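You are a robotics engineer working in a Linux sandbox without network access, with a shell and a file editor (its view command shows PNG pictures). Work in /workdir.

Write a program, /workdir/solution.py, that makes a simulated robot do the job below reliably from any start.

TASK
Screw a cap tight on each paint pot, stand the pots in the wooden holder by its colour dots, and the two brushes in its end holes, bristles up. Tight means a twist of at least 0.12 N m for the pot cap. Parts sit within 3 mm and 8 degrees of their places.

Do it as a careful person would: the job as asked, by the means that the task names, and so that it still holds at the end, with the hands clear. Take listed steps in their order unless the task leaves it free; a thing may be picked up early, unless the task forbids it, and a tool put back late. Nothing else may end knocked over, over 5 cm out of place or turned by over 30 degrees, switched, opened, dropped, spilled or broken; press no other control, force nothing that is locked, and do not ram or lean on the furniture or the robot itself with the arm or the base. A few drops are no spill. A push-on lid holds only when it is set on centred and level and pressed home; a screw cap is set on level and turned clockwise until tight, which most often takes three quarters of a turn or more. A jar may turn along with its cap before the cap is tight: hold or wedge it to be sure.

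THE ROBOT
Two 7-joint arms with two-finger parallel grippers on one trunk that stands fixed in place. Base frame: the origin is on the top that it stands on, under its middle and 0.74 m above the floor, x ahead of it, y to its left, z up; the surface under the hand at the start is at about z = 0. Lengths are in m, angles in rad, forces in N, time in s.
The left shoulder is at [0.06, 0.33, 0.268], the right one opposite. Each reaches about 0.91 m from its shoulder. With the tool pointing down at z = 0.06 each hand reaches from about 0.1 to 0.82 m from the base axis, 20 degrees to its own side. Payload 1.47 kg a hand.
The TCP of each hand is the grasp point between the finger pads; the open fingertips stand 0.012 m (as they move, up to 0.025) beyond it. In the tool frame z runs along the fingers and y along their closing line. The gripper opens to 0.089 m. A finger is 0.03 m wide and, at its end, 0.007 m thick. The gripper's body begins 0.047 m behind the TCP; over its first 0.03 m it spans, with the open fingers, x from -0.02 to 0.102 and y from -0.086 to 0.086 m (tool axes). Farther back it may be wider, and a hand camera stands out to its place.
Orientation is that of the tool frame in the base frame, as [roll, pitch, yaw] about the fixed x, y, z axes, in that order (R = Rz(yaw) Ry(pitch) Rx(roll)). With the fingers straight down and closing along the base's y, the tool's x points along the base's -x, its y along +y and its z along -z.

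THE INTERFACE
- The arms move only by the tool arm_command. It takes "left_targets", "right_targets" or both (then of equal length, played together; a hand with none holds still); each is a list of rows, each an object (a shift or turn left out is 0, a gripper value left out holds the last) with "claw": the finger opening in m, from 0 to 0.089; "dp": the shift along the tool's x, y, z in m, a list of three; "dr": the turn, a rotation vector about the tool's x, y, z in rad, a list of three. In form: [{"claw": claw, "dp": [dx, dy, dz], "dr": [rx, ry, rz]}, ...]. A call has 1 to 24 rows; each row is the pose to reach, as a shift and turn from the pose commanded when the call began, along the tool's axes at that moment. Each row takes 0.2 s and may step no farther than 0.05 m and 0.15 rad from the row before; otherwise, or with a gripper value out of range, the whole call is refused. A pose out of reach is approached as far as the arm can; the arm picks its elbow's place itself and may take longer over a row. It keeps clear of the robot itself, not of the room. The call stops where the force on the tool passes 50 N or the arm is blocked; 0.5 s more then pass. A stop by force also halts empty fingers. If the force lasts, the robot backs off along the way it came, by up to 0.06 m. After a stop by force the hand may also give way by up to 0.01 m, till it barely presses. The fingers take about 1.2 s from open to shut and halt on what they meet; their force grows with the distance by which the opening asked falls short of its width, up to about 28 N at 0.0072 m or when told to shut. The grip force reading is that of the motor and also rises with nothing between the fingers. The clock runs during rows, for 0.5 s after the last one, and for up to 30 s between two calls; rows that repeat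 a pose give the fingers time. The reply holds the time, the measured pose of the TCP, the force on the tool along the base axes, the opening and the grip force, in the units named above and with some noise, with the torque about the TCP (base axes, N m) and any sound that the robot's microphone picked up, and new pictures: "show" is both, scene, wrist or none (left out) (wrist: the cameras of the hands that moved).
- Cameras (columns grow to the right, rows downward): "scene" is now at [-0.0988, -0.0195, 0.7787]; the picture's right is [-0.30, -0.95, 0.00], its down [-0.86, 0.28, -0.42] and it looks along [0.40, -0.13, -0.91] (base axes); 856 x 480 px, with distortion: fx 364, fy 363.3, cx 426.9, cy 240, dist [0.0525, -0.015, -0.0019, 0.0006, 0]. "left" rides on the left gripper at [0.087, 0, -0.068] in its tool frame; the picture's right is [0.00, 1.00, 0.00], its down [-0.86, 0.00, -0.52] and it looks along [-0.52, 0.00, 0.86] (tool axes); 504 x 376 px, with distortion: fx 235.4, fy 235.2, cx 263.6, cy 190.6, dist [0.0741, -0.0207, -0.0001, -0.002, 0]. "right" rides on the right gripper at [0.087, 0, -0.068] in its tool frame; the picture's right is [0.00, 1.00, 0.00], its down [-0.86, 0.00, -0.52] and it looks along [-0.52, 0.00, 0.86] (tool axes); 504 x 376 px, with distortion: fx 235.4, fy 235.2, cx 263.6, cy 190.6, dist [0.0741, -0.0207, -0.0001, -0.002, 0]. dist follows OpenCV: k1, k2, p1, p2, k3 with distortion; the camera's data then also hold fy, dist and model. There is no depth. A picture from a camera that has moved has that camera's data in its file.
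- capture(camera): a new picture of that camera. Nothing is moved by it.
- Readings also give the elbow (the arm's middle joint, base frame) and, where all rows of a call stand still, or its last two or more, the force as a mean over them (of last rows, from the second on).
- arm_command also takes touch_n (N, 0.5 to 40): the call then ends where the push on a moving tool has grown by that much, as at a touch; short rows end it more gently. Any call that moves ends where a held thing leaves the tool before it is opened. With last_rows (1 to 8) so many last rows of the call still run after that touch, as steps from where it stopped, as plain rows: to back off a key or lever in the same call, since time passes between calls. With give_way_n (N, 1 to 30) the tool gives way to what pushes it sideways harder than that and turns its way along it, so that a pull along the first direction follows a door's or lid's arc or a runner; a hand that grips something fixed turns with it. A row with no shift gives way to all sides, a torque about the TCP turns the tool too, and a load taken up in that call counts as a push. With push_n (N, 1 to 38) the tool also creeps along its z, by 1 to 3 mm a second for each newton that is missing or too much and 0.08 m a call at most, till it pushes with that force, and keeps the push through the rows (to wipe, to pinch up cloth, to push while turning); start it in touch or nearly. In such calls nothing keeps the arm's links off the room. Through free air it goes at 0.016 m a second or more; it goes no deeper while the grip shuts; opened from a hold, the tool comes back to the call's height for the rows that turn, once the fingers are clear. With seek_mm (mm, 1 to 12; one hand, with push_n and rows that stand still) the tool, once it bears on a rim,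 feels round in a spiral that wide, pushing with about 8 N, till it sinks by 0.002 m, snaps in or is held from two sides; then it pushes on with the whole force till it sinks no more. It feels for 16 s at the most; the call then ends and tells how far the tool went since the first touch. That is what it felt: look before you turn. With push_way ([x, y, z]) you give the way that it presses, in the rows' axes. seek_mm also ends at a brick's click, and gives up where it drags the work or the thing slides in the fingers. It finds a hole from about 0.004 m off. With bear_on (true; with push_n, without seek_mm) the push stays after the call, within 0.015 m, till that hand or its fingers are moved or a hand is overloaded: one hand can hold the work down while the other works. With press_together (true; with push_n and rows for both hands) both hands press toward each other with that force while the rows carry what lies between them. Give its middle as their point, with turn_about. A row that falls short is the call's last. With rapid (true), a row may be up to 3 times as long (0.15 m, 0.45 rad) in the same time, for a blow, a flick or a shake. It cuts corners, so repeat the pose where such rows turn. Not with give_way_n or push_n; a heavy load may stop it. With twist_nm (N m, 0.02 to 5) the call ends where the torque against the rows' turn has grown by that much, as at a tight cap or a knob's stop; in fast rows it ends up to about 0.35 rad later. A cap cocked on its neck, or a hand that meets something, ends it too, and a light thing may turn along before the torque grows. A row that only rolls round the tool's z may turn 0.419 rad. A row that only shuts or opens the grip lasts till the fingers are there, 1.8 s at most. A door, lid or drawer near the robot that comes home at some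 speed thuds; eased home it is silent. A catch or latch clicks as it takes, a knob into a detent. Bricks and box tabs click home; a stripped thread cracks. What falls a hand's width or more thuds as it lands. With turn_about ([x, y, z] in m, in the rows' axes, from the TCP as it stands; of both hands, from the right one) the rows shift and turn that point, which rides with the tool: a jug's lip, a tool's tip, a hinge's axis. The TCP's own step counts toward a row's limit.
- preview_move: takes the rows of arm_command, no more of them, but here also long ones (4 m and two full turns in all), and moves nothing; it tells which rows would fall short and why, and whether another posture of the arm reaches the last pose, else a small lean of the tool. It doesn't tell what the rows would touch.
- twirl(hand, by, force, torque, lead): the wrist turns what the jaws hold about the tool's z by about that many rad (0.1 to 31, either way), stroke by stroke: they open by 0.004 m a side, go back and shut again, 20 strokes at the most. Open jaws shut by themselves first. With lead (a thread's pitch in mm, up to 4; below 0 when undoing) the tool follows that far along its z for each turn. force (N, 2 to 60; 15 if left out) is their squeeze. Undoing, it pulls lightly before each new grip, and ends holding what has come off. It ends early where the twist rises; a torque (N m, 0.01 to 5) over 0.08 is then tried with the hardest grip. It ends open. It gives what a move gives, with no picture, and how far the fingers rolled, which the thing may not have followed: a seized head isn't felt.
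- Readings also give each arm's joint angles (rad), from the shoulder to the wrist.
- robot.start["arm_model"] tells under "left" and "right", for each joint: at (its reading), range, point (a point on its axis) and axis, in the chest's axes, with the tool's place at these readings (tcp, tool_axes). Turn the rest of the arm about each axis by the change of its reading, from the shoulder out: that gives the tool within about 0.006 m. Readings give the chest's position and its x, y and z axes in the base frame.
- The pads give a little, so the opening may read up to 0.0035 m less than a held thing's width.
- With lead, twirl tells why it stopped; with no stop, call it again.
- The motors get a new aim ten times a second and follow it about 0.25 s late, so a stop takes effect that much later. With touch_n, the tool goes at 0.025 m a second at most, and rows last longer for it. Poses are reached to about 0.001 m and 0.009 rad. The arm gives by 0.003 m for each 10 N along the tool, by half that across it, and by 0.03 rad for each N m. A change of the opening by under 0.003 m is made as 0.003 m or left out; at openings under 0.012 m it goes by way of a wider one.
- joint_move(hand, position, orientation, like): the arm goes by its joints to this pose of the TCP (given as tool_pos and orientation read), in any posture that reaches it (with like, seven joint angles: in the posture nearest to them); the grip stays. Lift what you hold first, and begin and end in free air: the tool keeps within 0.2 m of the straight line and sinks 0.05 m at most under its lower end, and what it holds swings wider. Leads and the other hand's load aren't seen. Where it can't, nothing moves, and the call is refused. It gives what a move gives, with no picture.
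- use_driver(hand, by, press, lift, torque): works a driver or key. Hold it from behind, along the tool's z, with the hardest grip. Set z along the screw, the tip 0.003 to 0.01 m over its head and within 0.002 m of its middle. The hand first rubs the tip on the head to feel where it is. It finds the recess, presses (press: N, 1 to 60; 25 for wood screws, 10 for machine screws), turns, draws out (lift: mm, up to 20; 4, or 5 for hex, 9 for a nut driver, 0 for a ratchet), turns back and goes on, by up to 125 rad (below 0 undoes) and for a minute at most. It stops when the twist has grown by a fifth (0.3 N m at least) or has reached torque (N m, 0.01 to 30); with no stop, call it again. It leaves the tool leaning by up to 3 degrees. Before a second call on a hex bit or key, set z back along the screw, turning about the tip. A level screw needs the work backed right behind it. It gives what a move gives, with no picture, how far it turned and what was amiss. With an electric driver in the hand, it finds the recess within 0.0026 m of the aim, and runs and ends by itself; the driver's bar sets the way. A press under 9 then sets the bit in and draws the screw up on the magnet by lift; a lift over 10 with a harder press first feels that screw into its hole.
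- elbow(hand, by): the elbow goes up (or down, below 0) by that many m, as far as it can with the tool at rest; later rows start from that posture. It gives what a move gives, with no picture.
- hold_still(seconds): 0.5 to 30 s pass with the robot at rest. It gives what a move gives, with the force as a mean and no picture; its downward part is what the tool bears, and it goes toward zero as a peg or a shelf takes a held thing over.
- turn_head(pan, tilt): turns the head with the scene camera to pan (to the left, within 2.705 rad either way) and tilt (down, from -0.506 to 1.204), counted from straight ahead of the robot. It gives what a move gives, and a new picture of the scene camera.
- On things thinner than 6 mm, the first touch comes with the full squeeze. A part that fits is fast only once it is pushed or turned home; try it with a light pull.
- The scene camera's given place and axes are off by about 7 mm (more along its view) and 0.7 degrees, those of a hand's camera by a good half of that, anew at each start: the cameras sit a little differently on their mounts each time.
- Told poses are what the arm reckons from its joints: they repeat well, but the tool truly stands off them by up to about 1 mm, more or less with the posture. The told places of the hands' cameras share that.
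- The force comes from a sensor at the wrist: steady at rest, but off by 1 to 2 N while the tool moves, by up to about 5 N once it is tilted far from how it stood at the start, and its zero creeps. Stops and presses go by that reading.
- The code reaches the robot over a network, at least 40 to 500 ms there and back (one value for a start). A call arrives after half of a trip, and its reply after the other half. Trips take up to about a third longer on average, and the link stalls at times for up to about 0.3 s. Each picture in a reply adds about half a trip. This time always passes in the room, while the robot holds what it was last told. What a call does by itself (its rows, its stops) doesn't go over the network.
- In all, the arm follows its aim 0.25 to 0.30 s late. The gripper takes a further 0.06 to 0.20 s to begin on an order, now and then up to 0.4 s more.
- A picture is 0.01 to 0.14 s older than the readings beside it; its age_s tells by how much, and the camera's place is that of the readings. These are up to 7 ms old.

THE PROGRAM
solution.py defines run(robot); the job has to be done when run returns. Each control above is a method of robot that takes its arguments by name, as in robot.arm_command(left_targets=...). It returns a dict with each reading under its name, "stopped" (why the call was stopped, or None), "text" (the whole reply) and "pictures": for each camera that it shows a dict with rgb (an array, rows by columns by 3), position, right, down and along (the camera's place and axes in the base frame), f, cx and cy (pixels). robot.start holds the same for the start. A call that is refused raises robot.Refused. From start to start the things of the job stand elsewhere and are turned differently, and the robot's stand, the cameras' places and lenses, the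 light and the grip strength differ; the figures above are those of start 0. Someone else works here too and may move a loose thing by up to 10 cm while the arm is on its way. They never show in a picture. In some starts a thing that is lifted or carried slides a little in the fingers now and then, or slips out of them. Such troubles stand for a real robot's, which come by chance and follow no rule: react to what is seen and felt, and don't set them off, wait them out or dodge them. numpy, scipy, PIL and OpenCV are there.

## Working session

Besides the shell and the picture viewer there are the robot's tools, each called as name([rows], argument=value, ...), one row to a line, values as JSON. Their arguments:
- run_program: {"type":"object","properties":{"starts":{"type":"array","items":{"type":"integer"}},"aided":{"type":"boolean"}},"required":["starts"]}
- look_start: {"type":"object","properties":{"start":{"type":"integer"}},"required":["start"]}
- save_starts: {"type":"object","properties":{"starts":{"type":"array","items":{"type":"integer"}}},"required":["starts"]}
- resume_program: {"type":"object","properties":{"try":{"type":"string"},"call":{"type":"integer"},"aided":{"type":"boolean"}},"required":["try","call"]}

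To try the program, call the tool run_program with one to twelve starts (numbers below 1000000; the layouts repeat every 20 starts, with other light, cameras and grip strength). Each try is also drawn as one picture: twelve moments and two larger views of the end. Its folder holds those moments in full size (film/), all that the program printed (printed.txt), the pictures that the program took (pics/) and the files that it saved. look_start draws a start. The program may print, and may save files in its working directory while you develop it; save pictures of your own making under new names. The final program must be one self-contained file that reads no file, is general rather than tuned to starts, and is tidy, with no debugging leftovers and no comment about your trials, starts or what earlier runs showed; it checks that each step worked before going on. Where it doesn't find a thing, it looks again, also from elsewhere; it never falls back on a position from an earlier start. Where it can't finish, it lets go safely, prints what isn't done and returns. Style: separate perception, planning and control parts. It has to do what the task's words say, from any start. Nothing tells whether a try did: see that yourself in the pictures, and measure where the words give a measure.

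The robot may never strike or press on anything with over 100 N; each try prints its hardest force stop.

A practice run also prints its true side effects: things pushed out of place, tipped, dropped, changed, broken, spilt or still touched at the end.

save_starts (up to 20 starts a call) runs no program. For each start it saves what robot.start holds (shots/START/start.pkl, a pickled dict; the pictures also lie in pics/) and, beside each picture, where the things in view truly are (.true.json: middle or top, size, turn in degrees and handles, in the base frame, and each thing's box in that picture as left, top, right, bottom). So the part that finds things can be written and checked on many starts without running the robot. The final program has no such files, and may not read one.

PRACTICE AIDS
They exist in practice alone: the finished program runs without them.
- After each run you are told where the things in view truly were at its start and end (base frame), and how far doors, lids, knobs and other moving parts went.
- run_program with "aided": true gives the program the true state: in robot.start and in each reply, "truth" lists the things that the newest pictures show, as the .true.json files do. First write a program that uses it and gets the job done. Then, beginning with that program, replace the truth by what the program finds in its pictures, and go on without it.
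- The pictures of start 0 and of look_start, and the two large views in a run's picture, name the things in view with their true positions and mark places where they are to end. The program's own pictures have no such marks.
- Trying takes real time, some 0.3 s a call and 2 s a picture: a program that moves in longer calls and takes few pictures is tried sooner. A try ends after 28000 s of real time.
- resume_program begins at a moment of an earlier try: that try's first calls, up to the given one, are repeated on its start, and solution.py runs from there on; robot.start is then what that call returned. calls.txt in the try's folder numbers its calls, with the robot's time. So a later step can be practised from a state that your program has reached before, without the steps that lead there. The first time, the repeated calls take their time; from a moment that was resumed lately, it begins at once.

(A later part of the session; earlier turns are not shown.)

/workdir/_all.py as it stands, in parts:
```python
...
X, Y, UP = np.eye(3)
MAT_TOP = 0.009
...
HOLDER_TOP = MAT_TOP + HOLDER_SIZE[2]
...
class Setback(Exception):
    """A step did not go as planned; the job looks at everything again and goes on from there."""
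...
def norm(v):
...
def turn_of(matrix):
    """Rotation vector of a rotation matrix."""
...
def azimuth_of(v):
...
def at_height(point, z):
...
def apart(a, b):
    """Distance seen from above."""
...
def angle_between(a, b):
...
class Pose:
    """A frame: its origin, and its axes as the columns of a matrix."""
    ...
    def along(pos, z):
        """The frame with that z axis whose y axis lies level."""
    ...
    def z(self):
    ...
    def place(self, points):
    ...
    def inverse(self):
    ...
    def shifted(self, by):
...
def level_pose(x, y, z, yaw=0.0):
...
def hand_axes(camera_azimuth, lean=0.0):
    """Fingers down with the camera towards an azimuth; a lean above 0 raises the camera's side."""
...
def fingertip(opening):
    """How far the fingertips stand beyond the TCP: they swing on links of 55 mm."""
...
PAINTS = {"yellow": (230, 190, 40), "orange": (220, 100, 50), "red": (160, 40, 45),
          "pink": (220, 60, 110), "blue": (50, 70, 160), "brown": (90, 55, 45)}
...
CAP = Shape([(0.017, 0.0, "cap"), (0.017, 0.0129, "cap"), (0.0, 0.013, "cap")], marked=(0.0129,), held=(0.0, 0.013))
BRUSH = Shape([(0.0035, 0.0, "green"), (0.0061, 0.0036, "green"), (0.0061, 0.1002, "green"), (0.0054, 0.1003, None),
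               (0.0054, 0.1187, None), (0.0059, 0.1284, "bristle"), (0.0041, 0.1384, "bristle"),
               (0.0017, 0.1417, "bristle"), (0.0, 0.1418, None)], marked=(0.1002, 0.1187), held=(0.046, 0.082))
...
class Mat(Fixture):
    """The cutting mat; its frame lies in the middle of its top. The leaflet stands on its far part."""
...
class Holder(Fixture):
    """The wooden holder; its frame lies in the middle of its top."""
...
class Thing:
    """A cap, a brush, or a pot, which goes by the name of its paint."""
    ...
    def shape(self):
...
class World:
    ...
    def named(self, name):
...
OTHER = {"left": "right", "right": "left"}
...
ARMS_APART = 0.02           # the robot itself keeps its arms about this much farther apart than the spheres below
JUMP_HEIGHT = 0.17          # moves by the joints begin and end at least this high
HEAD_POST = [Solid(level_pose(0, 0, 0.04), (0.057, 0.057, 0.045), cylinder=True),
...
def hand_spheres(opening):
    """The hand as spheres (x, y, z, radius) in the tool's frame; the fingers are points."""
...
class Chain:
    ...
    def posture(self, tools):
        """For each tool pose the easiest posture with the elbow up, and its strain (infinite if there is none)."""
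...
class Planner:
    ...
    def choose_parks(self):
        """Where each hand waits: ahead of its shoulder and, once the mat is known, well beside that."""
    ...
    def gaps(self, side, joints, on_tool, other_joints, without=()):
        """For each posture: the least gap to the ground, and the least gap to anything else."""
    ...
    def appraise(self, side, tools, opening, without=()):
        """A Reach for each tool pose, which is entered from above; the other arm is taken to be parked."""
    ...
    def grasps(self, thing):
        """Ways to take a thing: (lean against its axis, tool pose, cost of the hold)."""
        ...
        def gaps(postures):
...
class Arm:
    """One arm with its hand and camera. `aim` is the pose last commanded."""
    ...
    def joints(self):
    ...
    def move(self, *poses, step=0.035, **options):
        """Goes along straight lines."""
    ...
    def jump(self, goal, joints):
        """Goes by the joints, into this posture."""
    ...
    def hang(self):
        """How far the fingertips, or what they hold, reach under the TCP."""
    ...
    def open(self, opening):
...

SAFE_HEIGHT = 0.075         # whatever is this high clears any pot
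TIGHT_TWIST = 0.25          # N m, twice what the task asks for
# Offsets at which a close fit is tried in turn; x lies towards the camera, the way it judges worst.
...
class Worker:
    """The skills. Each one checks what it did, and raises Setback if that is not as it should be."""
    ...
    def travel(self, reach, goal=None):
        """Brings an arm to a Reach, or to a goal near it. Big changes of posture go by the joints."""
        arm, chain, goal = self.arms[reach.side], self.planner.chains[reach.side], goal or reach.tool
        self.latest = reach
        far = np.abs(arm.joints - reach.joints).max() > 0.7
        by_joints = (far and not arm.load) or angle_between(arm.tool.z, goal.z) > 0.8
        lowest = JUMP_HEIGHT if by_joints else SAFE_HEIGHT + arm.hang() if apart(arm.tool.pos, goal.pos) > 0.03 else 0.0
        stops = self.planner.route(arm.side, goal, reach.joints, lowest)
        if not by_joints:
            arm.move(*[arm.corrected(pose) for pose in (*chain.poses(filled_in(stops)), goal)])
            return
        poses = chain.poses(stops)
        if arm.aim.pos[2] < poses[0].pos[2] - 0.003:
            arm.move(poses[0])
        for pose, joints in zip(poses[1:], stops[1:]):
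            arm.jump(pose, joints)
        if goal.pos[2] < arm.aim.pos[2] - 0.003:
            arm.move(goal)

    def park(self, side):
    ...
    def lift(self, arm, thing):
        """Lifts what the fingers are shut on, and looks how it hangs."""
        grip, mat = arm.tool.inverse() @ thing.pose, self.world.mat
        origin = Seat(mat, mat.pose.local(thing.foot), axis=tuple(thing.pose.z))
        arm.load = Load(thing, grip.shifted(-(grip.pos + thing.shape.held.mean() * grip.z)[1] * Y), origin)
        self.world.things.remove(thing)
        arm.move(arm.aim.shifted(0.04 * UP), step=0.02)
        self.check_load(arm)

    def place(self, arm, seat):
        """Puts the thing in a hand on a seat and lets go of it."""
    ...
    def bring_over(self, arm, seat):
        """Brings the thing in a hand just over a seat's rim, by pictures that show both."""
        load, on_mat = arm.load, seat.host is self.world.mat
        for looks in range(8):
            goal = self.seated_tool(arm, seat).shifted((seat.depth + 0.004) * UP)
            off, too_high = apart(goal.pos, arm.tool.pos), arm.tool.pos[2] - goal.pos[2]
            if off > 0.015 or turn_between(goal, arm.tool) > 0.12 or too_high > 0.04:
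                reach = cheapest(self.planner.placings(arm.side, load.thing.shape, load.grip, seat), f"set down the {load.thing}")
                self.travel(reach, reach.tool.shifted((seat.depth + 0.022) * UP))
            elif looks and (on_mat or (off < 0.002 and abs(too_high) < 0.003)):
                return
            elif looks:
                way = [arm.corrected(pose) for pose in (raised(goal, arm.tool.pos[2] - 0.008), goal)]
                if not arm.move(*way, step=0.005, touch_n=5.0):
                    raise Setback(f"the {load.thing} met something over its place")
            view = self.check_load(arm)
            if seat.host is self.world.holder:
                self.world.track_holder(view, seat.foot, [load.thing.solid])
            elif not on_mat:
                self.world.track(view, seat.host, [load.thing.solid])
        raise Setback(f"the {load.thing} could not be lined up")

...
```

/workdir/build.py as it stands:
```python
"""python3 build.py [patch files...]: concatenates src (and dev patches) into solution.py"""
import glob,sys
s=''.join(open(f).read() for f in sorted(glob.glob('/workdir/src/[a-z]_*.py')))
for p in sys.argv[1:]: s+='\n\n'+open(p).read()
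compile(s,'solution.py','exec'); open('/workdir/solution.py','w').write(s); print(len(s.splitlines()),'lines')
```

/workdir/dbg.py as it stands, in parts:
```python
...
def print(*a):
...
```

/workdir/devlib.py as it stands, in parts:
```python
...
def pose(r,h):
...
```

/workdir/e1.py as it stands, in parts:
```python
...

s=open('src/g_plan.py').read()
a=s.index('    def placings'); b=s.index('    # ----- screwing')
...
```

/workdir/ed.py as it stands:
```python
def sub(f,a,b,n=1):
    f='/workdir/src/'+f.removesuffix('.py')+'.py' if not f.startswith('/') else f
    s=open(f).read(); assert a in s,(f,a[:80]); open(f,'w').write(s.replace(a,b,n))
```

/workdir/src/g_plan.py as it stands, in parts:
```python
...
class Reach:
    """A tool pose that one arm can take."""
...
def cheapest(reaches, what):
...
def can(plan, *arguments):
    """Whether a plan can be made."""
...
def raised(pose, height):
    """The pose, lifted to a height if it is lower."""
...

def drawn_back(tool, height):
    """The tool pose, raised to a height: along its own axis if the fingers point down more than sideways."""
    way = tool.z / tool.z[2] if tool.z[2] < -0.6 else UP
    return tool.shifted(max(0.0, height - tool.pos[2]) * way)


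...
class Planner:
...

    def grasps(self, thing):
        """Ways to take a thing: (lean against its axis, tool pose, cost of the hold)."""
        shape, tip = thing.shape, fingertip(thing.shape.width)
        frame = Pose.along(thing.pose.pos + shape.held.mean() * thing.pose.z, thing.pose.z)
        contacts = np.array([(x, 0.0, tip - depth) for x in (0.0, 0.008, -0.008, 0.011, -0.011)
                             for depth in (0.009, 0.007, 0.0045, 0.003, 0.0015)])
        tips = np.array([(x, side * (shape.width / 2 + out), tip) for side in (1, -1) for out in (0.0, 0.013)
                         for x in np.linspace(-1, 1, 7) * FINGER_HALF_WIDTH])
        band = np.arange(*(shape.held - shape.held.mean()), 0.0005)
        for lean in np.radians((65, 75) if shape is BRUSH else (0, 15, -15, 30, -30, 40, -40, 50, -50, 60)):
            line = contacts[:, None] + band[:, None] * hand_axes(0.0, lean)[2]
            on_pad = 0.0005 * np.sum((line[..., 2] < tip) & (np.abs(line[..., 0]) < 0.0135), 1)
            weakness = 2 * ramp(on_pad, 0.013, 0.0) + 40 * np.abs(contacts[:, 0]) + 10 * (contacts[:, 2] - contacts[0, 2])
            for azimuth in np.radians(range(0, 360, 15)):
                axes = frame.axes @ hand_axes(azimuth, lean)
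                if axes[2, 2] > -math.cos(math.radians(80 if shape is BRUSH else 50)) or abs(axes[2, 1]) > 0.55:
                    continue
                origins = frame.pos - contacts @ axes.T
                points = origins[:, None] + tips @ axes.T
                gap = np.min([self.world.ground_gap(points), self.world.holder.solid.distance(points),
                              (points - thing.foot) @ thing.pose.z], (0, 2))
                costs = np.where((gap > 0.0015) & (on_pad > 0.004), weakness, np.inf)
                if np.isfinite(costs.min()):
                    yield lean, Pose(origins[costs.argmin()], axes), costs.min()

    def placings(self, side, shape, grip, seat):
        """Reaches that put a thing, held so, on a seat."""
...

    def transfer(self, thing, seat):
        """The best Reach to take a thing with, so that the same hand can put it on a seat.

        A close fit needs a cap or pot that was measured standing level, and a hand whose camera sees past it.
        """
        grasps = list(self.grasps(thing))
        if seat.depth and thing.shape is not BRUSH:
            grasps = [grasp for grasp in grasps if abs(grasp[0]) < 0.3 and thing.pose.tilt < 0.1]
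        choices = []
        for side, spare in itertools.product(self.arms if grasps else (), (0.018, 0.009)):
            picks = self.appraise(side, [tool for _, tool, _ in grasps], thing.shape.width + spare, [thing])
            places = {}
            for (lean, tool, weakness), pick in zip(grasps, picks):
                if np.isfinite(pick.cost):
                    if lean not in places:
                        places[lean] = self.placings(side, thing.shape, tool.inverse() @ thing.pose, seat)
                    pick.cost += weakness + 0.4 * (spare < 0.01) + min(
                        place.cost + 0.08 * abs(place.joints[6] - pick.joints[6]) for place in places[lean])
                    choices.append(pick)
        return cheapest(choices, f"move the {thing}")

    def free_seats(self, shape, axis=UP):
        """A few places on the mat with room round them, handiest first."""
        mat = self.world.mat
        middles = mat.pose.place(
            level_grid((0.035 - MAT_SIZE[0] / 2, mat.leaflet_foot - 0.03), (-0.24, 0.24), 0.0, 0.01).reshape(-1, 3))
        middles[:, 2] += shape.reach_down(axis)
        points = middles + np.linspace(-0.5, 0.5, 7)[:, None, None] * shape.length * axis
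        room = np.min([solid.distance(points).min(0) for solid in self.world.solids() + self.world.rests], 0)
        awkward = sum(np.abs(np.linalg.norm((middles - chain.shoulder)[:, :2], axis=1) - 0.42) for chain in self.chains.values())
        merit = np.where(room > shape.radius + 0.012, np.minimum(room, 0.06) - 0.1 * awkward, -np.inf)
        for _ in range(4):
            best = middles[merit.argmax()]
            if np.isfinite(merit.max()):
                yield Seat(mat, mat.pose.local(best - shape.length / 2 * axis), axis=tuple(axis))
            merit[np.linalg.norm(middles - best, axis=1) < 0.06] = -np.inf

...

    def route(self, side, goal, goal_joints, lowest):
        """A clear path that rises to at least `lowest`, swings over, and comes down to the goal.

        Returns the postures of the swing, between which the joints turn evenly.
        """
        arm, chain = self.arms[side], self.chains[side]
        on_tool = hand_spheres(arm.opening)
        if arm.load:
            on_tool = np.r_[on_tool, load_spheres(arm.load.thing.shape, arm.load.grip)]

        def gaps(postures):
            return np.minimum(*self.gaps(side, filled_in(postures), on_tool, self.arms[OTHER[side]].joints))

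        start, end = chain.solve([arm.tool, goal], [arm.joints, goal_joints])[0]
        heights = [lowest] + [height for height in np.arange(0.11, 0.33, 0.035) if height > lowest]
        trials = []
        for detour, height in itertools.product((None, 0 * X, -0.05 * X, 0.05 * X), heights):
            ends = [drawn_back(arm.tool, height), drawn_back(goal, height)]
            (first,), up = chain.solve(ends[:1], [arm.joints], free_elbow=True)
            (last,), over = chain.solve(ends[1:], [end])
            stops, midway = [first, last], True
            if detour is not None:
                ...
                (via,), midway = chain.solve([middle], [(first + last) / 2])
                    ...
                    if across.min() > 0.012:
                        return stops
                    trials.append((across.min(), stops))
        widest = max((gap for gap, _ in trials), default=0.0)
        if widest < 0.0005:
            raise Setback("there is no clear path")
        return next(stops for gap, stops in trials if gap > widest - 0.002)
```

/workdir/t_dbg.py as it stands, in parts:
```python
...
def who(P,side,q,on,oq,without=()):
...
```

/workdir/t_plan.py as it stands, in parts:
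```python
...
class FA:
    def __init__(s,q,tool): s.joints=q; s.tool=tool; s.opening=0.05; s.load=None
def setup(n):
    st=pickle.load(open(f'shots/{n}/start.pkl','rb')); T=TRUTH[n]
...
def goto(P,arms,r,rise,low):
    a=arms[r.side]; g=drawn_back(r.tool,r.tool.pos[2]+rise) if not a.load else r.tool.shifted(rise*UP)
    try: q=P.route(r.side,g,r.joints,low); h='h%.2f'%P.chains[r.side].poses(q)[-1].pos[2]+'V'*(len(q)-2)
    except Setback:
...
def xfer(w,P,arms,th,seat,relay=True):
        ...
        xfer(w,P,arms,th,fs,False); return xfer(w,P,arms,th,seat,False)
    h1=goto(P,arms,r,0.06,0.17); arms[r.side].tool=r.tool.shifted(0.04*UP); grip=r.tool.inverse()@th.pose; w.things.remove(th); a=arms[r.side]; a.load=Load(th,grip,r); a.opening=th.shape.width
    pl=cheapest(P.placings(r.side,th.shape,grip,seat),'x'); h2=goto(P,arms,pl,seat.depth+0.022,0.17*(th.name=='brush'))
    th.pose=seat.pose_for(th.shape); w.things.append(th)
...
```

```bash
cd /workdir && python3 - <<'E'
from ed import sub
sub('g_plan',"(0, 15, -15, 30, -30, 40, -40, 50, -50, 60)","(0, 15, -15, 30, -30, 40, -40, 50, 60, 70, 80)")
sub('g_plan',"math.radians(80 if shape is BRUSH else 50)","math.radians(80 if shape is BRUSH else 66)")
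E
cat > t_dbg2.py <<'E'
from t_dbg import *
np.set_printoptions(precision=2)
w,P,arms=setup(7)
cap=min(w.named('cap'),key=lambda c:apart(c.pose.pos,(0.137,-0.27)))
for c in w.named('cap'):
    if c is not cap: w.things.remove(c)
G=list(P.grasps(cap)); print(len(G))
for side in ['left','right']:
  for op in (0.052,0.043):
    tools=[g[1] for g in G]; q,c=P.chains[side].posture(tools)
    gr,gap=P.gaps(side,q,hand_spheres(op),P.parks[OTHER[side]].joints,[cap])
    R=P.appraise(side,tools,op,[cap])
    for g,qq,cc,a,b,r in zip(G,q,c,gr,gap,R):
        if np.isfinite(cc) and b>-0.004:
            print(side,op,'lean %.0f az %.0f tilt %.0f'%(np.degrees(g[0]),np.degrees(azimuth_of(g[1].axes[:,0])),180-np.degrees(g[1].tilt)),'weak %.2f'%g[2],'gr %.0f gap %.0f cost %.1f'%(a*1e3,b*1e3,r.cost),qq,who(P,side,qq,hand_spheres(op),P.parks[OTHER[side]].joints,[cap]))
print([ (round(np.degrees(g[0])),round(np.degrees(azimuth_of(g[1].axes[:,0])))) for g in G if g[0]>0.8])
E
python3 t_dbg2.py | cut -c1-400 | head -60
```

```text
106
left 0.052 lean 70 az -164 tilt 52 weak 1.12 gr 3 gap -2 cost inf [ 1.19  0.69  0.    1.84  1.32  0.91 -2.58] col/-57:-2 col/-57:19 holder/-4:35
left 0.052 lean 80 az -170 tilt 62 weak 1.12 gr 2 gap 2 cost inf [ 1.11  0.77  0.    1.78  1.39  1.1  -2.68] col/-57:2 holder/-4:12 col/-57:23
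left 0.043 lean 70 az -164 tilt 52 weak 1.12 gr 3 gap -3 cost inf [ 1.19  0.69  0.    1.84  1.32  0.91 -2.58] col/-57:-3 col/-57:18 holder/-4:35
left 0.043 lean 80 az -170 tilt 62 weak 1.12 gr 3 gap 1 cost inf [ 1.11  0.77  0.    1.78  1.39  1.1  -2.68] col/-57:1 holder/-4:12 col/-57:22
right 0.052 lean 70 az -164 tilt 52 weak 1.12 gr 3 gap -2 cost inf [ 0.65  0.12  0.    2.74  0.02  1.19 -2.91] holder/-4:35 rest/-11:66 brush/-11:69
right 0.052 lean 80 az -170 tilt 62 weak 1.12 gr 2 gap 2 cost 3.2 [ 0.62  0.31  0.    2.6   0.03  1.31 -2.93] holder/-4:12 rest/-11:58 yellow pot/-1:61
right 0.043 lean 70 az -164 tilt 52 weak 1.12 gr 3 gap -3 cost inf [ 0.65  0.12  0.    2.74  0.02  1.19 -2.91] holder/-4:35 rest/-11:66 brush/-11:69
right 0.043 lean 80 az -170 tilt 62 weak 1.12 gr 3 gap 1 cost inf [ 0.62  0.31  0.    2.6   0.03  1.31 -2.93] holder/-4:12 rest/-11:58 yellow pot/-1:61
[(50, 180), (50, -169), (50, -158), (50, 158), (50, 169), (60, 180), (60, -170), (60, -161), (60, 161), (60, 170), (70, 180), (70, -172), (70, -164), (70, 164), (70, 172), (80, 180), (80, -175), (80, -170), (80, 170), (80, 175)]
```

```bash
cd /workdir && cat > p_prev.py <<'E'
import re
def run(robot):
    w=Worker(robot); W=w.world; P=w.planner
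    H=np.array([0.307,-0.125])
    W.mat=Mat(level_pose(H[0]+0.105,H[1],MAT_TOP),0.064); W.holder=Holder(level_pose(H[0],H[1],HOLDER_TOP),list(PAINTS))
    P.choose_parks()
    t=math.radians(21); cap=Thing('cap',Pose.along(np.array([0.137,-0.27,0.012]),np.array([-math.sin(t),0,math.cos(t)])))
    W.things.append(cap)
    for s in w.arms: w.park(s)
    F=open('log.txt','w'); tip=fingertip(0.034)
    for side in w.arms:
        arm=w.arms[side]; arm.open(0.046)
        hover=Pose(np.array([0.24,-0.22,0.17]),hand_axes(-2.6,0.8))
        q=P.chains[side].posture([hover])[0][0]
        arm.jump(hover,q)
        for lean in (60,70,80):
          for az in (15,30,45):
            for x,depth in ((-0.011,0.003),(-0.014,0.003)):
              for op in (0.052,0.043):
                axes=cap.pose.axes@hand_axes(math.radians(az),math.radians(lean))
                tool=Pose(cap.pose.pos-axes@np.array([x,0,tip-depth]),axes)
                steps=[arm.aim.inverse()@p for p in (tool.shifted(-0.06*tool.z),tool)]
                r=robot.preview_move(**{side+'_targets':[{'claw':op,'dp':s.pos.tolist(),'dr':turn_of(s.axes).tolist()} for s in steps]})
                qq,c=P.chains[side].posture([tool]); gr,gap=P.gaps(side,qq,hand_spheres(op),P.parks[OTHER[side]].joints,[cap])
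                m=re.search(r'\(row (\d): ([^;]*); short by ([\d.]+)',r['text'])
                print(side,lean,az,x,op,'tilt %.0f'%(180-math.degrees(tool.tilt)),'c %.1f gr %.1f gap %.1f'%(c[0],gr[0]*1e3,gap[0]*1e3),(m[1],m[2][-14:],m[3]) if m else 'OK',file=F,flush=True)
        arm.jump(P.parks[side].tool,P.parks[side].joints)
E
python3 build.py p_prev.py
```

```text
2052 lines
```

run_program(starts=[7], aided=true)

```text
start 7: the program ran to its end; ended at 31 s after 80 calls; force stops 0; side effects: none; picture: runs/021_start7/film.png
truly, at the start (base frame, m): paint pot middle [0.409, -0.159, 0.031], turned -90.0 degrees; paint pot middle [0.381, 0.049, 0.031], turned 127.0 degrees; paint pot middle [0.409, -0.296, 0.031], turned -97.0 degrees; paint pot middle [0.409, -0.091, 0.031], turned -80.0 degrees; paint pot middle [0.409, -0.227, 0.031], turned -103.0 degrees; paint pot middle [0.409, -0.022, 0.031], turned -74.0 degrees; chubby brush middle [0.308, 0.11, 0.025], turned -90.0 degrees; chubby brush middle [0.308, -0.36, 0.025], turned -90.0 degrees; pot cap middle [0.15, 0.031, 0.016], turned -51.0 degrees; pot cap middle [0.181, -0.04, 0.016], turned -166.0 degrees; pot cap middle [0.239, -0.094, 0.016], turned 160.0 degrees; pot cap middle [0.138, -0.211, 0.012], turned 173.0 degrees; pot cap middle [0.201, -0.232, 0.016], turned 134.0 degrees; pot cap middle [0.137, -0.27, 0.012], turned 4.0 degrees; paints leaflet middle [0.571, -0.125, 0.142], turned -90.0 degrees; paint holder middle [0.307, -0.125, 0.021], turned -90.0 degrees
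truly, at the end (base frame, m): paint pot middle [0.409, -0.159, 0.031], turned -90.0 degrees; paint pot middle [0.381, 0.049, 0.031], turned 127.0 degrees; paint pot middle [0.409, -0.296, 0.031], turned -97.0 degrees; paint pot middle [0.409, -0.091, 0.031], turned -80.0 degrees; paint pot middle [0.409, -0.227, 0.031], turned -103.0 degrees; paint pot middle [0.409, -0.022, 0.031], turned -74.0 degrees; chubby brush middle [0.308, 0.11, 0.025], turned -90.0 degrees; chubby brush middle [0.308, -0.36, 0.025], turned -90.0 degrees; pot cap middle [0.15, 0.031, 0.016], turned -51.0 degrees; pot cap middle [0.181, -0.04, 0.016], turned -166.0 degrees; pot cap middle [0.239, -0.094, 0.016], turned 160.0 degrees; pot cap middle [0.138, -0.211, 0.012], turned 173.0 degrees; pot cap middle [0.201, -0.232, 0.016], turned 134.0 degrees; pot cap middle [0.137, -0.27, 0.012], turned 4.0 degrees; blue tape gun middle [0.263, 0.577, 0.029], turned 5.0 degrees
```

```bash
cd /workdir && cat runs/021_start7/log.txt | cut -c1-120
```

```text
left 60 15 -0.011 0.052 tilt 40 c 0.5 gr 2.5 gap -12.6 ('2', "e robot's body", '0.022')
left 60 15 -0.011 0.043 tilt 40 c 0.5 gr 2.0 gap -12.5 ('2', "e robot's body", '0.022')
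left 60 15 -0.014 0.052 tilt 40 c 0.5 gr 5.1 gap -14.8 ('2', "e robot's body", '0.026')
left 60 15 -0.014 0.043 tilt 40 c 0.5 gr 5.0 gap -14.7 ('2', "e robot's body", '0.026')
left 60 30 -0.011 0.052 tilt 43 c 0.4 gr 2.8 gap -5.1 ('2', "e robot's body", '0.012')
left 60 30 -0.011 0.043 tilt 43 c 0.4 gr 2.7 gap -6.0 ('2', "e robot's body", '0.012')
left 60 30 -0.014 0.052 tilt 43 c 0.4 gr 4.8 gap -7.4 ('2', "e robot's body", '0.015')
left 60 30 -0.014 0.043 tilt 43 c 0.4 gr 4.6 gap -8.3 ('2', "e robot's body", '0.015')
left 60 45 -0.011 0.052 tilt 47 c 0.7 gr 0.3 gap 1.8 OK
left 60 45 -0.011 0.043 tilt 47 c 0.7 gr 0.6 gap -0.2 OK
left 60 45 -0.014 0.052 tilt 47 c 0.7 gr 2.3 gap -0.4 ('2', "e robot's body", '0.006')
left 60 45 -0.014 0.043 tilt 47 c 0.7 gr 2.6 gap -2.4 ('2', "e robot's body", '0.006')
left 70 15 -0.011 0.052 tilt 50 c 0.6 gr 2.5 gap -9.5 ('2', "e robot's body", '0.015')
left 70 15 -0.011 0.043 tilt 50 c 0.6 gr 2.4 gap -9.6 ('2', "e robot's body", '0.015')
left 70 15 -0.014 0.052 tilt 50 c 0.6 gr 5.2 gap -11.4 ('2', "e robot's body", '0.018')
left 70 15 -0.014 0.043 tilt 50 c 0.6 gr 5.3 gap -11.5 ('2', "e robot's body", '0.018')
left 70 30 -0.011 0.052 tilt 52 c 0.7 gr 2.5 gap -1.9 ('2', "e robot's body", '0.006')
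left 70 30 -0.011 0.043 tilt 52 c 0.7 gr 2.5 gap -2.9 ('2', "e robot's body", '0.006')
left 70 30 -0.014 0.052 tilt 52 c 0.7 gr 4.8 gap -3.8 ('2', "e robot's body", '0.009')
left 70 30 -0.014 0.043 tilt 52 c 0.7 gr 4.8 gap -4.8 ('2', "e robot's body", '0.009')
left 70 45 -0.011 0.052 tilt 56 c 1.0 gr -0.0 gap 4.8 OK
left 70 45 -0.011 0.043 tilt 56 c 1.0 gr 0.4 gap 2.6 OK
left 70 45 -0.014 0.052 tilt 56 c 1.0 gr 2.4 gap 2.9 OK
left 70 45 -0.014 0.043 tilt 56 c 1.0 gr 2.8 gap 0.8 OK
left 80 15 -0.011 0.052 tilt 60 c 0.8 gr 2.3 gap -5.9 ('2', "e robot's body", '0.009')
left 80 15 -0.011 0.043 tilt 60 c 0.8 gr 3.1 gap -6.2 ('2', "e robot's body", '0.009')
left 80 15 -0.014 0.052 tilt 60 c 0.8 gr 5.3 gap -7.4 ('2', "e robot's body", '0.011')
left 80 15 -0.014 0.043 tilt 60 c 0.8 gr 5.7 gap -7.6 ('2', "e robot's body", '0.011')
left 80 30 -0.011 0.052 tilt 62 c 0.9 gr 2.2 gap 1.7 OK
left 80 30 -0.011 0.043 tilt 62 c 0.9 gr 2.4 gap 0.6 OK
left 80 30 -0.014 0.052 tilt 62 c 0.9 gr 4.8 gap 0.3 OK
left 80 30 -0.014 0.043 tilt 62 c 0.9 gr 5.0 gap -0.8 OK
left 80 45 -0.011 0.052 tilt 66 c 1.4 gr -0.2 gap 8.3 OK
left 80 45 -0.011 0.043 tilt 66 c 1.4 gr 0.4 gap 6.1 OK
left 80 45 -0.014 0.052 tilt 66 c 1.3 gr 2.4 gap 6.9 OK
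left 80 45 -0.014 0.043 tilt 66 c 1.3 gr 3.0 gap 4.7 OK
right 60 15 -0.011 0.052 tilt 40 c 1.5 gr 2.5 gap -12.6 ('2', "e robot's body", '0.021')
right 60 15 -0.011 0.043 tilt 40 c 1.5 gr 2.0 gap -12.6 ('2', "e robot's body", '0.021')
right 60 15 -0.014 0.052 tilt 40 c 1.5 gr 5.0 gap -14.9 ('2', "e robot's body", '0.025')
right 60 15 -0.014 0.043 tilt 40 c 1.5 gr 4.9 gap -14.8 ('2', "e robot's body", '0.025')
right 60 30 -0.011 0.052 tilt 43 c 1.1 gr 2.8 gap -5.1 ('2', "e robot's body", '0.011')
right 60 30 -0.011 0.043 tilt 43 c 1.1 gr 2.7 gap -6.0 ('2', "e robot's body", '0.011')
right 60 30 -0.014 0.052 tilt 43 c 1.1 gr 4.8 gap -7.4 ('2', "e robot's body", '0.014')
right 60 30 -0.014 0.043 tilt 43 c 1.1 gr 4.6 gap -8.3 ('2', "e robot's body", '0.014')
right 60 45 -0.011 0.052 tilt 47 c 0.9 gr 0.3 gap 1.8 OK
right 60 45 -0.011 0.043 tilt 47 c 0.9 gr 0.6 gap -0.3 OK
right 60 45 -0.014 0.052 tilt 47 c 0.9 gr 2.4 gap -0.4 ('2', "e robot's body", '0.005')
right 60 45 -0.014 0.043 tilt 47 c 0.9 gr 2.6 gap -2.5 ('2', "e robot's body", '0.005')
right 70 15 -0.011 0.052 tilt 50 c inf gr 2.5 gap -9.5 ('2', "e robot's body", '0.014')
right 70 15 -0.011 0.043 tilt 50 c inf gr 2.4 gap -9.6 ('2', "e robot's body", '0.014')
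right 70 15 -0.014 0.052 tilt 50 c inf gr 5.1 gap -11.4 ('2', "e robot's body", '0.016')
right 70 15 -0.014 0.043 tilt 50 c inf gr 5.3 gap -11.5 ('2', "e robot's body", '0.016')
right 70 30 -0.011 0.052 tilt 52 c 0.9 gr 2.5 gap -2.0 ('2', "e robot's body", '0.005')
right 70 30 -0.011 0.043 tilt 52 c 0.9 gr 2.5 gap -3.0 ('2', "e robot's body", '0.005')
right 70 30 -0.014 0.052 tilt 52 c 0.9 gr 4.8 gap -3.8 ('2', "e robot's body", '0.007')
right 70 30 -0.014 0.043 tilt 52 c 0.9 gr 4.8 gap -4.8 ('2', "e robot's body", '0.007')
right 70 45 -0.011 0.052 tilt 56 c 0.8 gr -0.0 gap 4.8 OK
right 70 45 -0.011 0.043 tilt 56 c 0.8 gr 0.4 gap 2.6 OK
right 70 45 -0.014 0.052 tilt 56 c 0.8 gr 2.4 gap 2.9 OK
right 70 45 -0.014 0.043 tilt 56 c 0.8 gr 2.8 gap 0.8 OK
right 80 15 -0.011 0.052 tilt 60 c inf gr 2.3 gap -5.9 ('2', "e robot's body", '0.009')
right 80 15 -0.011 0.043 tilt 60 c inf gr 3.1 gap -6.2 ('2', "e robot's body", '0.009')
right 80 15 -0.014 0.052 tilt 60 c inf gr 5.3 gap -7.4 ('2', "e robot's body", '0.01')
right 80 15 -0.014 0.043 tilt 60 c inf gr 5.7 gap -7.6 ('2', "e robot's body", '0.01')
right 80 30 -0.011 0.052 tilt 62 c 1.0 gr 2.2 gap 1.7 OK
right 80 30 -0.011 0.043 tilt 62 c 1.0 gr 2.4 gap 0.6 OK
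right 80 30 -0.014 0.052 tilt 62 c 1.0 gr 4.8 gap 0.3 OK
right 80 30 -0.014 0.043 tilt 62 c 1.0 gr 5.0 gap -0.8 OK
right 80 45 -0.011 0.052 tilt 66 c 0.9 gr -0.2 gap 8.3 OK
right 80 45 -0.011 0.043 tilt 66 c 0.9 gr 0.4 gap 6.1 OK
right 80 45 -0.014 0.052 tilt 66 c 0.9 gr 2.4 gap 6.9 OK
right 80 45 -0.014 0.043 tilt 66 c 0.9 gr 3.0 gap 4.7 OK
```

```bash
cd /workdir && cp -r src src_bak4 && python3 - <<'E'
from ed import sub
sub('g_plan','''def drawn_back(tool, height):
    """The tool pose, raised to a height: along its own axis if the fingers point down more than sideways."""
    way = tool.z / tool.z[2] if tool.z[2] < -0.6 else UP
''','''def drawn_back(tool, height):
    """The tool pose, raised to a height: along its own axis, but at 45 degrees if that is flatter."""
    way = at_height(-tool.z / max(-tool.z[2], norm(tool.z[:2])), 1.0)
''')
sub('g_plan','''    def grasps(self, thing):
        """Ways to take a thing: (lean against its axis, tool pose, cost of the hold)."""''','''    def grasps(self, thing, deepest):
        """Ways to take a thing at most so far behind the fingertips: (lean against its axis, tool pose, cost)."""''')
sub('g_plan','''for x in (0.0, 0.008, -0.008, 0.011, -0.011)
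                             for depth in (0.009, 0.007, 0.0045, 0.003, 0.0015)])''','''for x in (0.0, 0.008, -0.008, 0.011, -0.011, 0.014, -0.014)
                             for depth in (0.009, 0.007, 0.0045, 0.003, 0.0015) if depth <= deepest])''')
sub('g_plan','''10 * (contacts[:, 2] - contacts[0, 2])''','''10 * (contacts[:, 2] - tip + 0.009)''')
sub('g_plan','''(80 if shape is BRUSH else 66)''','''(80 if shape is BRUSH else 68)''')
a=open('src/g_plan.py').read()
i=a.index("        grasps = list(self.grasps(thing))"); j=a.index("    def free_seats")
a=a[:i]+'''        choices = []
        for spare, deepest, price in ((0.018, 0.009, 0.0), (0.009, 0.003, 0.4)):        # roomy, then cramped
            grasps = [grasp for grasp in self.grasps(thing, deepest)
                      if not seat.depth or thing.shape is BRUSH or (abs(grasp[0]) < 0.3 and thing.pose.tilt < 0.1)]
            for side in self.arms if grasps else ():
                picks = self.appraise(side, [tool for _, tool, _ in grasps], thing.shape.width + spare, [thing])
                places = {}
                for (lean, tool, weakness), pick in zip(grasps, picks):
                    pick.cost += weakness + price
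                    if pick.cost < min((choice.cost + choice.detour for choice in choices), default=np.inf):
                        if lean not in places:
                            places[lean] = self.placings(side, thing.shape, tool.inverse() @ thing.pose, seat)
                        pick.cost += min(place.cost + 0.08 * abs(place.joints[6] - pick.joints[6]) for place in places[lean])
                        choices.append(pick)
            if any(choice.cost < 1.0 for choice in choices):
                break
        return cheapest(choices, f"move the {thing}")

'''+a[j:]
open('src/g_plan.py','w').write(a)
sub('i_work','''        arm.move(arm.aim.shifted(0.04 * UP), step=0.02)
''','''        height = arm.aim.pos[2] + 0.04
        arm.move(drawn_back(arm.aim, height) if thing.shape is CAP else raised(arm.aim, height), step=0.02)
''')
# route decides about joints itself
sub('i_work','''        far = np.abs(arm.joints - reach.joints).max() > 0.7
        by_joints = (far and not arm.load) or angle_between(arm.tool.z, goal.z) > 0.8
        lowest = JUMP_HEIGHT if by_joints else SAFE_HEIGHT + arm.hang() if apart(arm.tool.pos, goal.pos) > 0.03 else 0.0
        stops = self.planner.route(arm.side, goal, reach.joints, lowest)
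''','''        stops, by_joints = self.planner.route(reach, goal)
''')
sub('i_work','''"""Brings an arm to a Reach, or to a goal near it. Big changes of posture go by the joints."""''','''"""Brings an arm to a Reach, or to a goal near it."""''')
sub('i_work','''SAFE_HEIGHT = 0.075         # whatever is this high clears any pot
''','')
sub('f_chain','''JUMP_HEIGHT = 0.17 ''','''SAFE_HEIGHT = 0.075         # whatever is this high clears any pot
JUMP_HEIGHT = 0.17 ''')
sub('g_plan','''    def route(self, side, goal, goal_joints, lowest):
        """A clear path that rises to at least `lowest`, swings over, and comes down to the goal.

        Returns the postures of the swing, between which the joints turn evenly.
        """
        arm, chain = self.arms[side], self.chains[side]
''','''    def route(self, reach, goal):
        """A clear path that rises, swings over, and comes down to a goal near a Reach.

        Returns the postures of the swing, between which the joints turn evenly, and whether the change
        of posture is so big that it is to be made by the joints.
        """
        side = reach.side
        arm, chain = self.arms[side], self.chains[side]
        far = np.abs(arm.joints - reach.joints).max() > 0.7
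        by_joints = (far and not arm.load) or angle_between(arm.tool.z, goal.z) > 0.8
        lowest = JUMP_HEIGHT if by_joints else (SAFE_HEIGHT + arm.hang()) * (apart(arm.tool.pos, goal.pos) > 0.03)
''')
sub('g_plan','[arm.joints, goal_joints])[0]','[arm.joints, reach.joints])[0]')
sub('g_plan','''                        return stops
''','''                        return stops, by_joints
''')
sub('g_plan','''if gap > widest - 0.002)''','''if gap > widest - 0.002), by_joints''')
sub('g_plan','''    def transfer(self, thing, seat):''','''    def delivery(self, side, seat):
        """The best Reach at a seat to which the arm can bring its load, and the tool pose a little above it."""
        load = self.arms[side].load
        reaches = self.placings(side, load.thing.shape, load.grip, seat)
        for reach in sorted(reaches, key=lambda reach: reach.cost + reach.detour)[:6]:
            above = reach.tool.shifted((seat.depth + 0.022) * UP)
            if np.isfinite(reach.cost) and can(self.route, reach, above):
                return reach, above
        raise Setback(f"there is no way to set down the {load.thing}")

    def transfer(self, thing, seat):''')
sub('i_work','''                reach = cheapest(self.planner.placings(arm.side, load.thing.shape, load.grip, seat), f"set down the {load.thing}")
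                self.travel(reach, reach.tool.shifted((seat.depth + 0.022) * UP))
''','''                self.travel(*self.planner.delivery(arm.side, seat))
''')
a=open('t_plan.py').read()
a=a.replace("s.opening=0.05; s.load=None","s.opening=0.05; s.load=None\n    hang=Arm.hang")
a=a.replace("q=P.route(r.side,g,r.joints,low); h=","q,bj=P.route(r,g); h='J'*bj+")
a=a.replace("pl=cheapest(P.placings(r.side,th.shape,grip,seat),'x');","pl,_=P.delivery(r.side,seat);")
a=a.replace("arms[r.side].tool=r.tool.shifted(0.04*UP);","arms[r.side].tool=drawn_back(r.tool,r.tool.pos[2]+0.04) if th.name=='cap' else r.tool.shifted(0.04*UP);")
open('t_plan.py','w').write(a)
E
(timeout 570 python3 t_plan.py 7 19 0 3 8 1 2 4 5 9 2>&1 | cut -c1-170 ) > o1.txt & (timeout 570 python3 t_plan.py 17 6 12 18 16 11 10 13 14 15 2>&1 | cut -c1-170 ) > o2.txt; wait; cat o1.txt o2.txt | grep -v 'NO DIRECT' | grep  'layout\|NO\|rror\|brush\|tilt[4-9][0-9].*->\|Setback' | cut -c1-150
```

```text
layout 7
  cap [ 137.1 -270. ] t21 l az-157 tilt56 c6.29 o52 Jh0.17 g [-14.    0.   21.4] -> l az-105 tilt70 c2.13 o46 h0.14  1.1s
  brush [308. 110.] t90 l az0 tilt25 c2.44 o30 Jh0.17 g [ 6.3  0.  15. ] -> l az-120 tilt65 c1.68 o24 Jh0.17 [ 0.3  0.3  0.   2.4  1.2  1.3 -2.7] 0.7s
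  brush [ 308. -360.] t90 r az0 tilt25 c2.62 o30 h0.10 g [ 6.3  0.  15. ] -> r az90 tilt65 c1.92 o24 Jh0.17 [-0.6  0.1  0.   2.7  0.9  1.3 -2.8] 0.6s
layout 19
  brush [308. 160.] t90 l az0 tilt25 c2.47 o30 Jh0.17 g [ 6.3  0.  15. ] -> l az-120 tilt65 c1.73 o24 Jh0.17 [ 0.2  0.3  0.   2.5  1.1  1.3 -2.7] 0.7s
  brush [ 308. -310.] t90 r az0 tilt25 c2.59 o30 h0.10 g [ 6.3  0.  15. ] -> r az105 tilt65 c1.88 o24 Jh0.17 [-0.3  0.2  0.   2.6  0.9  1.4 -2.8] 0.7s
layout 0
  brush [308. 110.] t90 l az0 tilt25 c2.44 o30 Jh0.17 g [ 6.3  0.  15. ] -> l az-120 tilt65 c1.68 o24 Jh0.17 [ 0.3  0.3  0.   2.4  1.2  1.3 -2.7] 0.7s
  brush [ 308. -360.] t90 r az0 tilt25 c2.62 o30 h0.10 g [ 6.3  0.  15. ] -> r az90 tilt65 c1.91 o24 Jh0.17 [-0.6  0.1  0.   2.7  0.9  1.3 -2.8] 0.6s
layout 3
  brush [308. 210.] t90 l az0 tilt25 c2.51 o30 Jh0.17 g [ 6.3  0.  15. ] -> l az-120 tilt65 c1.79 o24 Jh0.17 [ 0.   0.3  0.   2.5  1.   1.4 -2.8] 0.7s
  brush [ 308. -260.] t90 r az0 tilt25 c2.56 o30 Jh0.17 g [ 6.3  0.  15. ] -> r az105 tilt65 c1.84 o24 Jh0.17 [-0.2  0.2  0.   2.6  1.   1.3 -2.8] 0.7
layout 8
  brush [308. 260.] t90 l az0 tilt25 c2.55 o30 Jh0.17 g [ 6.3  0.  15. ] -> l az-105 tilt65 c1.84 o24 Jh0.17 [-0.2  0.2  0.   2.6  1.   1.3 -2.8] 0.7s
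  brush [ 308. -210.] t90 r az0 tilt25 c2.51 o30 Jh0.17 g [ 6.3  0.  15. ] -> r az120 tilt65 c1.79 o24 Jh0.17 [ 0.   0.3  0.   2.5  1.   1.4 -2.8] 0.7
layout 1
  brush [358. 160.] t90 l az0 tilt25 c2.45 o30 Jh0.17 g [ 6.3  0.  15. ] -> l az-120 tilt65 c1.69 o24 Jh0.17 [ 0.1  0.4  0.   2.3  1.   1.3 -2.7] 0.8s
  brush [ 358. -310.] t90 r az0 tilt25 c2.51 o30 h0.10 g [ 6.3  0.  15. ] -> r az90 tilt65 c1.80 o24 Jh0.17 [-0.4  0.2  0.   2.6  1.1  1.3 -2.8] 0.6s
layout 2
  brush [358. 210.] t90 l az0 tilt25 c2.47 o30 Jh0.17 g [ 6.3  0.  15. ] -> l az-105 tilt65 c1.72 o24 Jh0.17 [-0.   0.3  0.   2.5  1.1  1.3 -2.7] 0.8s
  brush [ 358. -260.] t90 r az0 tilt25 c2.49 o30 h0.10 g [ 6.3  0.  15. ] -> r az105 tilt65 c1.76 o24 Jh0.17 [-0.2  0.3  0.   2.5  1.   1.3 -2.8] 0.7s
layout 4
  brush [358. 210.] t90 l az0 tilt25 c2.47 o30 Jh0.17 g [ 6.3  0.  15. ] -> l az-105 tilt65 c1.72 o24 Jh0.17 [-0.   0.3  0.   2.5  1.1  1.3 -2.7] 0.8s
  brush [ 358. -260.] t90 r az0 tilt25 c2.49 o30 h0.10 g [ 6.3  0.  15. ] -> r az105 tilt65 c1.76 o24 Jh0.17 [-0.2  0.3  0.   2.5  1.   1.3 -2.8] 0.8s
layout 5
  brush [358. 210.] t90 l az0 tilt25 c2.47 o30 Jh0.17 g [ 6.3  0.  15. ] -> l az-105 tilt65 c1.72 o24 Jh0.17 [-0.   0.3  0.   2.5  1.1  1.3 -2.7] 0.8s
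  brush [ 358. -260.] t90 r az0 tilt25 c2.49 o30 h0.10 g [ 6.3  0.  15. ] -> r az105 tilt65 c1.76 o24 Jh0.17 [-0.2  0.3  0.   2.5  1.   1.3 -2.8] 0.8s
layout 9
  brush [358. 160.] t90 l az0 tilt25 c2.45 o30 Jh0.17 g [ 6.3  0.  15. ] -> l az-120 tilt65 c1.69 o24 Jh0.17 [ 0.1  0.4  0.   2.3  1.   1.3 -2.7] 0.8s
  brush [ 358. -310.] t90 r az0 tilt25 c2.51 o30 h0.10 g [ 6.3  0.  15. ] -> r az90 tilt65 c1.80 o24 Jh0.17 [-0.4  0.2  0.   2.6  1.1  1.3 -2.8] 0.6s
layout 17
  brush [308. 210.] t90 l az0 tilt25 c2.51 o30 Jh0.17 g [ 6.3  0.  15. ] -> l az-120 tilt65 c1.79 o24 Jh0.17 [ 0.   0.3  0.   2.5  1.   1.4 -2.8] 0.7s
  brush [ 308. -260.] t90 r az0 tilt25 c2.55 o30 Jh0.17 g [ 6.3  0.  15. ] -> r az105 tilt65 c1.84 o24 Jh0.17 [-0.2  0.2  0.   2.6  1.   1.3 -2.8] 0.7
layout 6
  brush [358. 210.] t90 l az0 tilt25 c2.47 o30 Jh0.17 g [ 6.3  0.  15. ] -> l az-105 tilt65 c1.72 o24 Jh0.17 [-0.   0.3  0.   2.5  1.1  1.3 -2.7] 0.8s
  brush [ 358. -260.] t90 r az0 tilt25 c2.49 o30 h0.10 g [ 6.3  0.  15. ] -> r az105 tilt65 c1.76 o24 Jh0.17 [-0.2  0.3  0.   2.5  1.   1.3 -2.8] 0.7s
layout 12
  brush [358. 110.] t90 l az0 tilt25 c2.44 o30 Jh0.17 g [ 6.3  0.  15. ] -> l az-120 tilt65 c1.64 o24 Jh0.17 [ 0.3  0.4  0.   2.2  1.1  1.3 -2.6] 0.8s
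  brush [ 358. -360.] t90 r az0 tilt25 c2.53 o30 h0.10 g [ 6.3  0.  15. ] -> r az90 tilt65 c1.82 o24 Jh0.17 [-0.5  0.2  0.   2.5  1.   1.3 -2.8] 0.5s
layout 18
  brush [308. 160.] t90 l az0 tilt25 c2.47 o30 Jh0.17 g [ 6.3  0.  15. ] -> l az-120 tilt65 c1.73 o24 Jh0.17 [ 0.2  0.3  0.   2.5  1.1  1.3 -2.7] 0.7s
  brush [ 308. -310.] t90 r az0 tilt25 c2.59 o30 h0.10 g [ 6.3  0.  15. ] -> r az105 tilt65 c1.88 o24 Jh0.17 [-0.3  0.2  0.   2.6  0.9  1.4 -2.8] 0.7s
layout 16
  brush [308. 210.] t90 l az0 tilt25 c2.51 o30 Jh0.17 g [ 6.3  0.  15. ] -> l az-120 tilt65 c1.79 o24 Jh0.17 [ 0.   0.3  0.   2.5  1.   1.4 -2.8] 0.7s
  brush [ 308. -260.] t90 r az0 tilt25 c2.55 o30 Jh0.17 g [ 6.3  0.  15. ] -> r az105 tilt65 c1.84 o24 Jh0.17 [-0.2  0.2  0.   2.6  1.   1.3 -2.8] 0.7
layout 11
  brush [358. 160.] t90 l az0 tilt25 c2.45 o30 Jh0.17 g [ 6.3  0.  15. ] -> l az-120 tilt65 c1.69 o24 Jh0.17 [ 0.1  0.4  0.   2.3  1.   1.3 -2.7] 0.8s
  brush [ 358. -310.] t90 r az0 tilt25 c2.51 o30 h0.10 g [ 6.3  0.  15. ] -> r az90 tilt65 c1.80 o24 Jh0.17 [-0.4  0.2  0.   2.6  1.1  1.3 -2.8] 0.6s
layout 10
  brush [358. 210.] t90 l az0 tilt25 c2.47 o30 Jh0.17 g [ 6.3  0.  15. ] -> l az-105 tilt65 c1.72 o24 Jh0.17 [-0.   0.3  0.   2.5  1.1  1.3 -2.7] 0.7s
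  brush [ 358. -260.] t90 r az0 tilt25 c2.49 o30 h0.10 g [ 6.3  0.  15. ] -> r az105 tilt65 c1.76 o24 Jh0.17 [-0.2  0.3  0.   2.5  1.   1.3 -2.8] 0.7s
layout 13
  brush [358. 210.] t90 l az0 tilt25 c2.47 o30 Jh0.17 g [ 6.3  0.  15. ] -> l az-105 tilt65 c1.72 o24 Jh0.17 [-0.   0.3  0.   2.5  1.1  1.3 -2.7] 0.7s
  brush [ 358. -260.] t90 r az0 tilt25 c2.49 o30 h0.10 g [ 6.3  0.  15. ] -> r az105 tilt65 c1.76 o24 Jh0.17 [-0.2  0.3  0.   2.5  1.   1.3 -2.8] 0.7s
layout 14
  brush [358. 210.] t90 l az0 tilt25 c2.47 o30 Jh0.17 g [ 6.3  0.  15. ] -> l az-105 tilt65 c1.73 o24 Jh0.17 [-0.   0.3  0.   2.5  1.1  1.3 -2.7] 0.8s
  brush [ 358. -260.] t90 r az0 tilt25 c2.49 o30 h0.10 g [ 6.3  0.  15. ] -> r az105 tilt65 c1.76 o24 Jh0.17 [-0.2  0.3  0.   2.5  1.   1.3 -2.8] 0.7s
layout 15
  brush [358. 210.] t90 l az0 tilt25 c2.47 o30 Jh0.17 g [ 6.3  0.  15. ] -> l az-105 tilt65 c1.72 o24 Jh0.17 [-0.   0.3  0.   2.5  1.1  1.3 -2.7] 0.8s
  brush [ 358. -260.] t90 r az0 tilt25 c2.49 o30 h0.10 g [ 6.3  0.  15. ] -> r az105 tilt65 c1.76 o24 Jh0.17 [-0.2  0.3  0.   2.5  1.   1.3 -2.8] 0.7s
```

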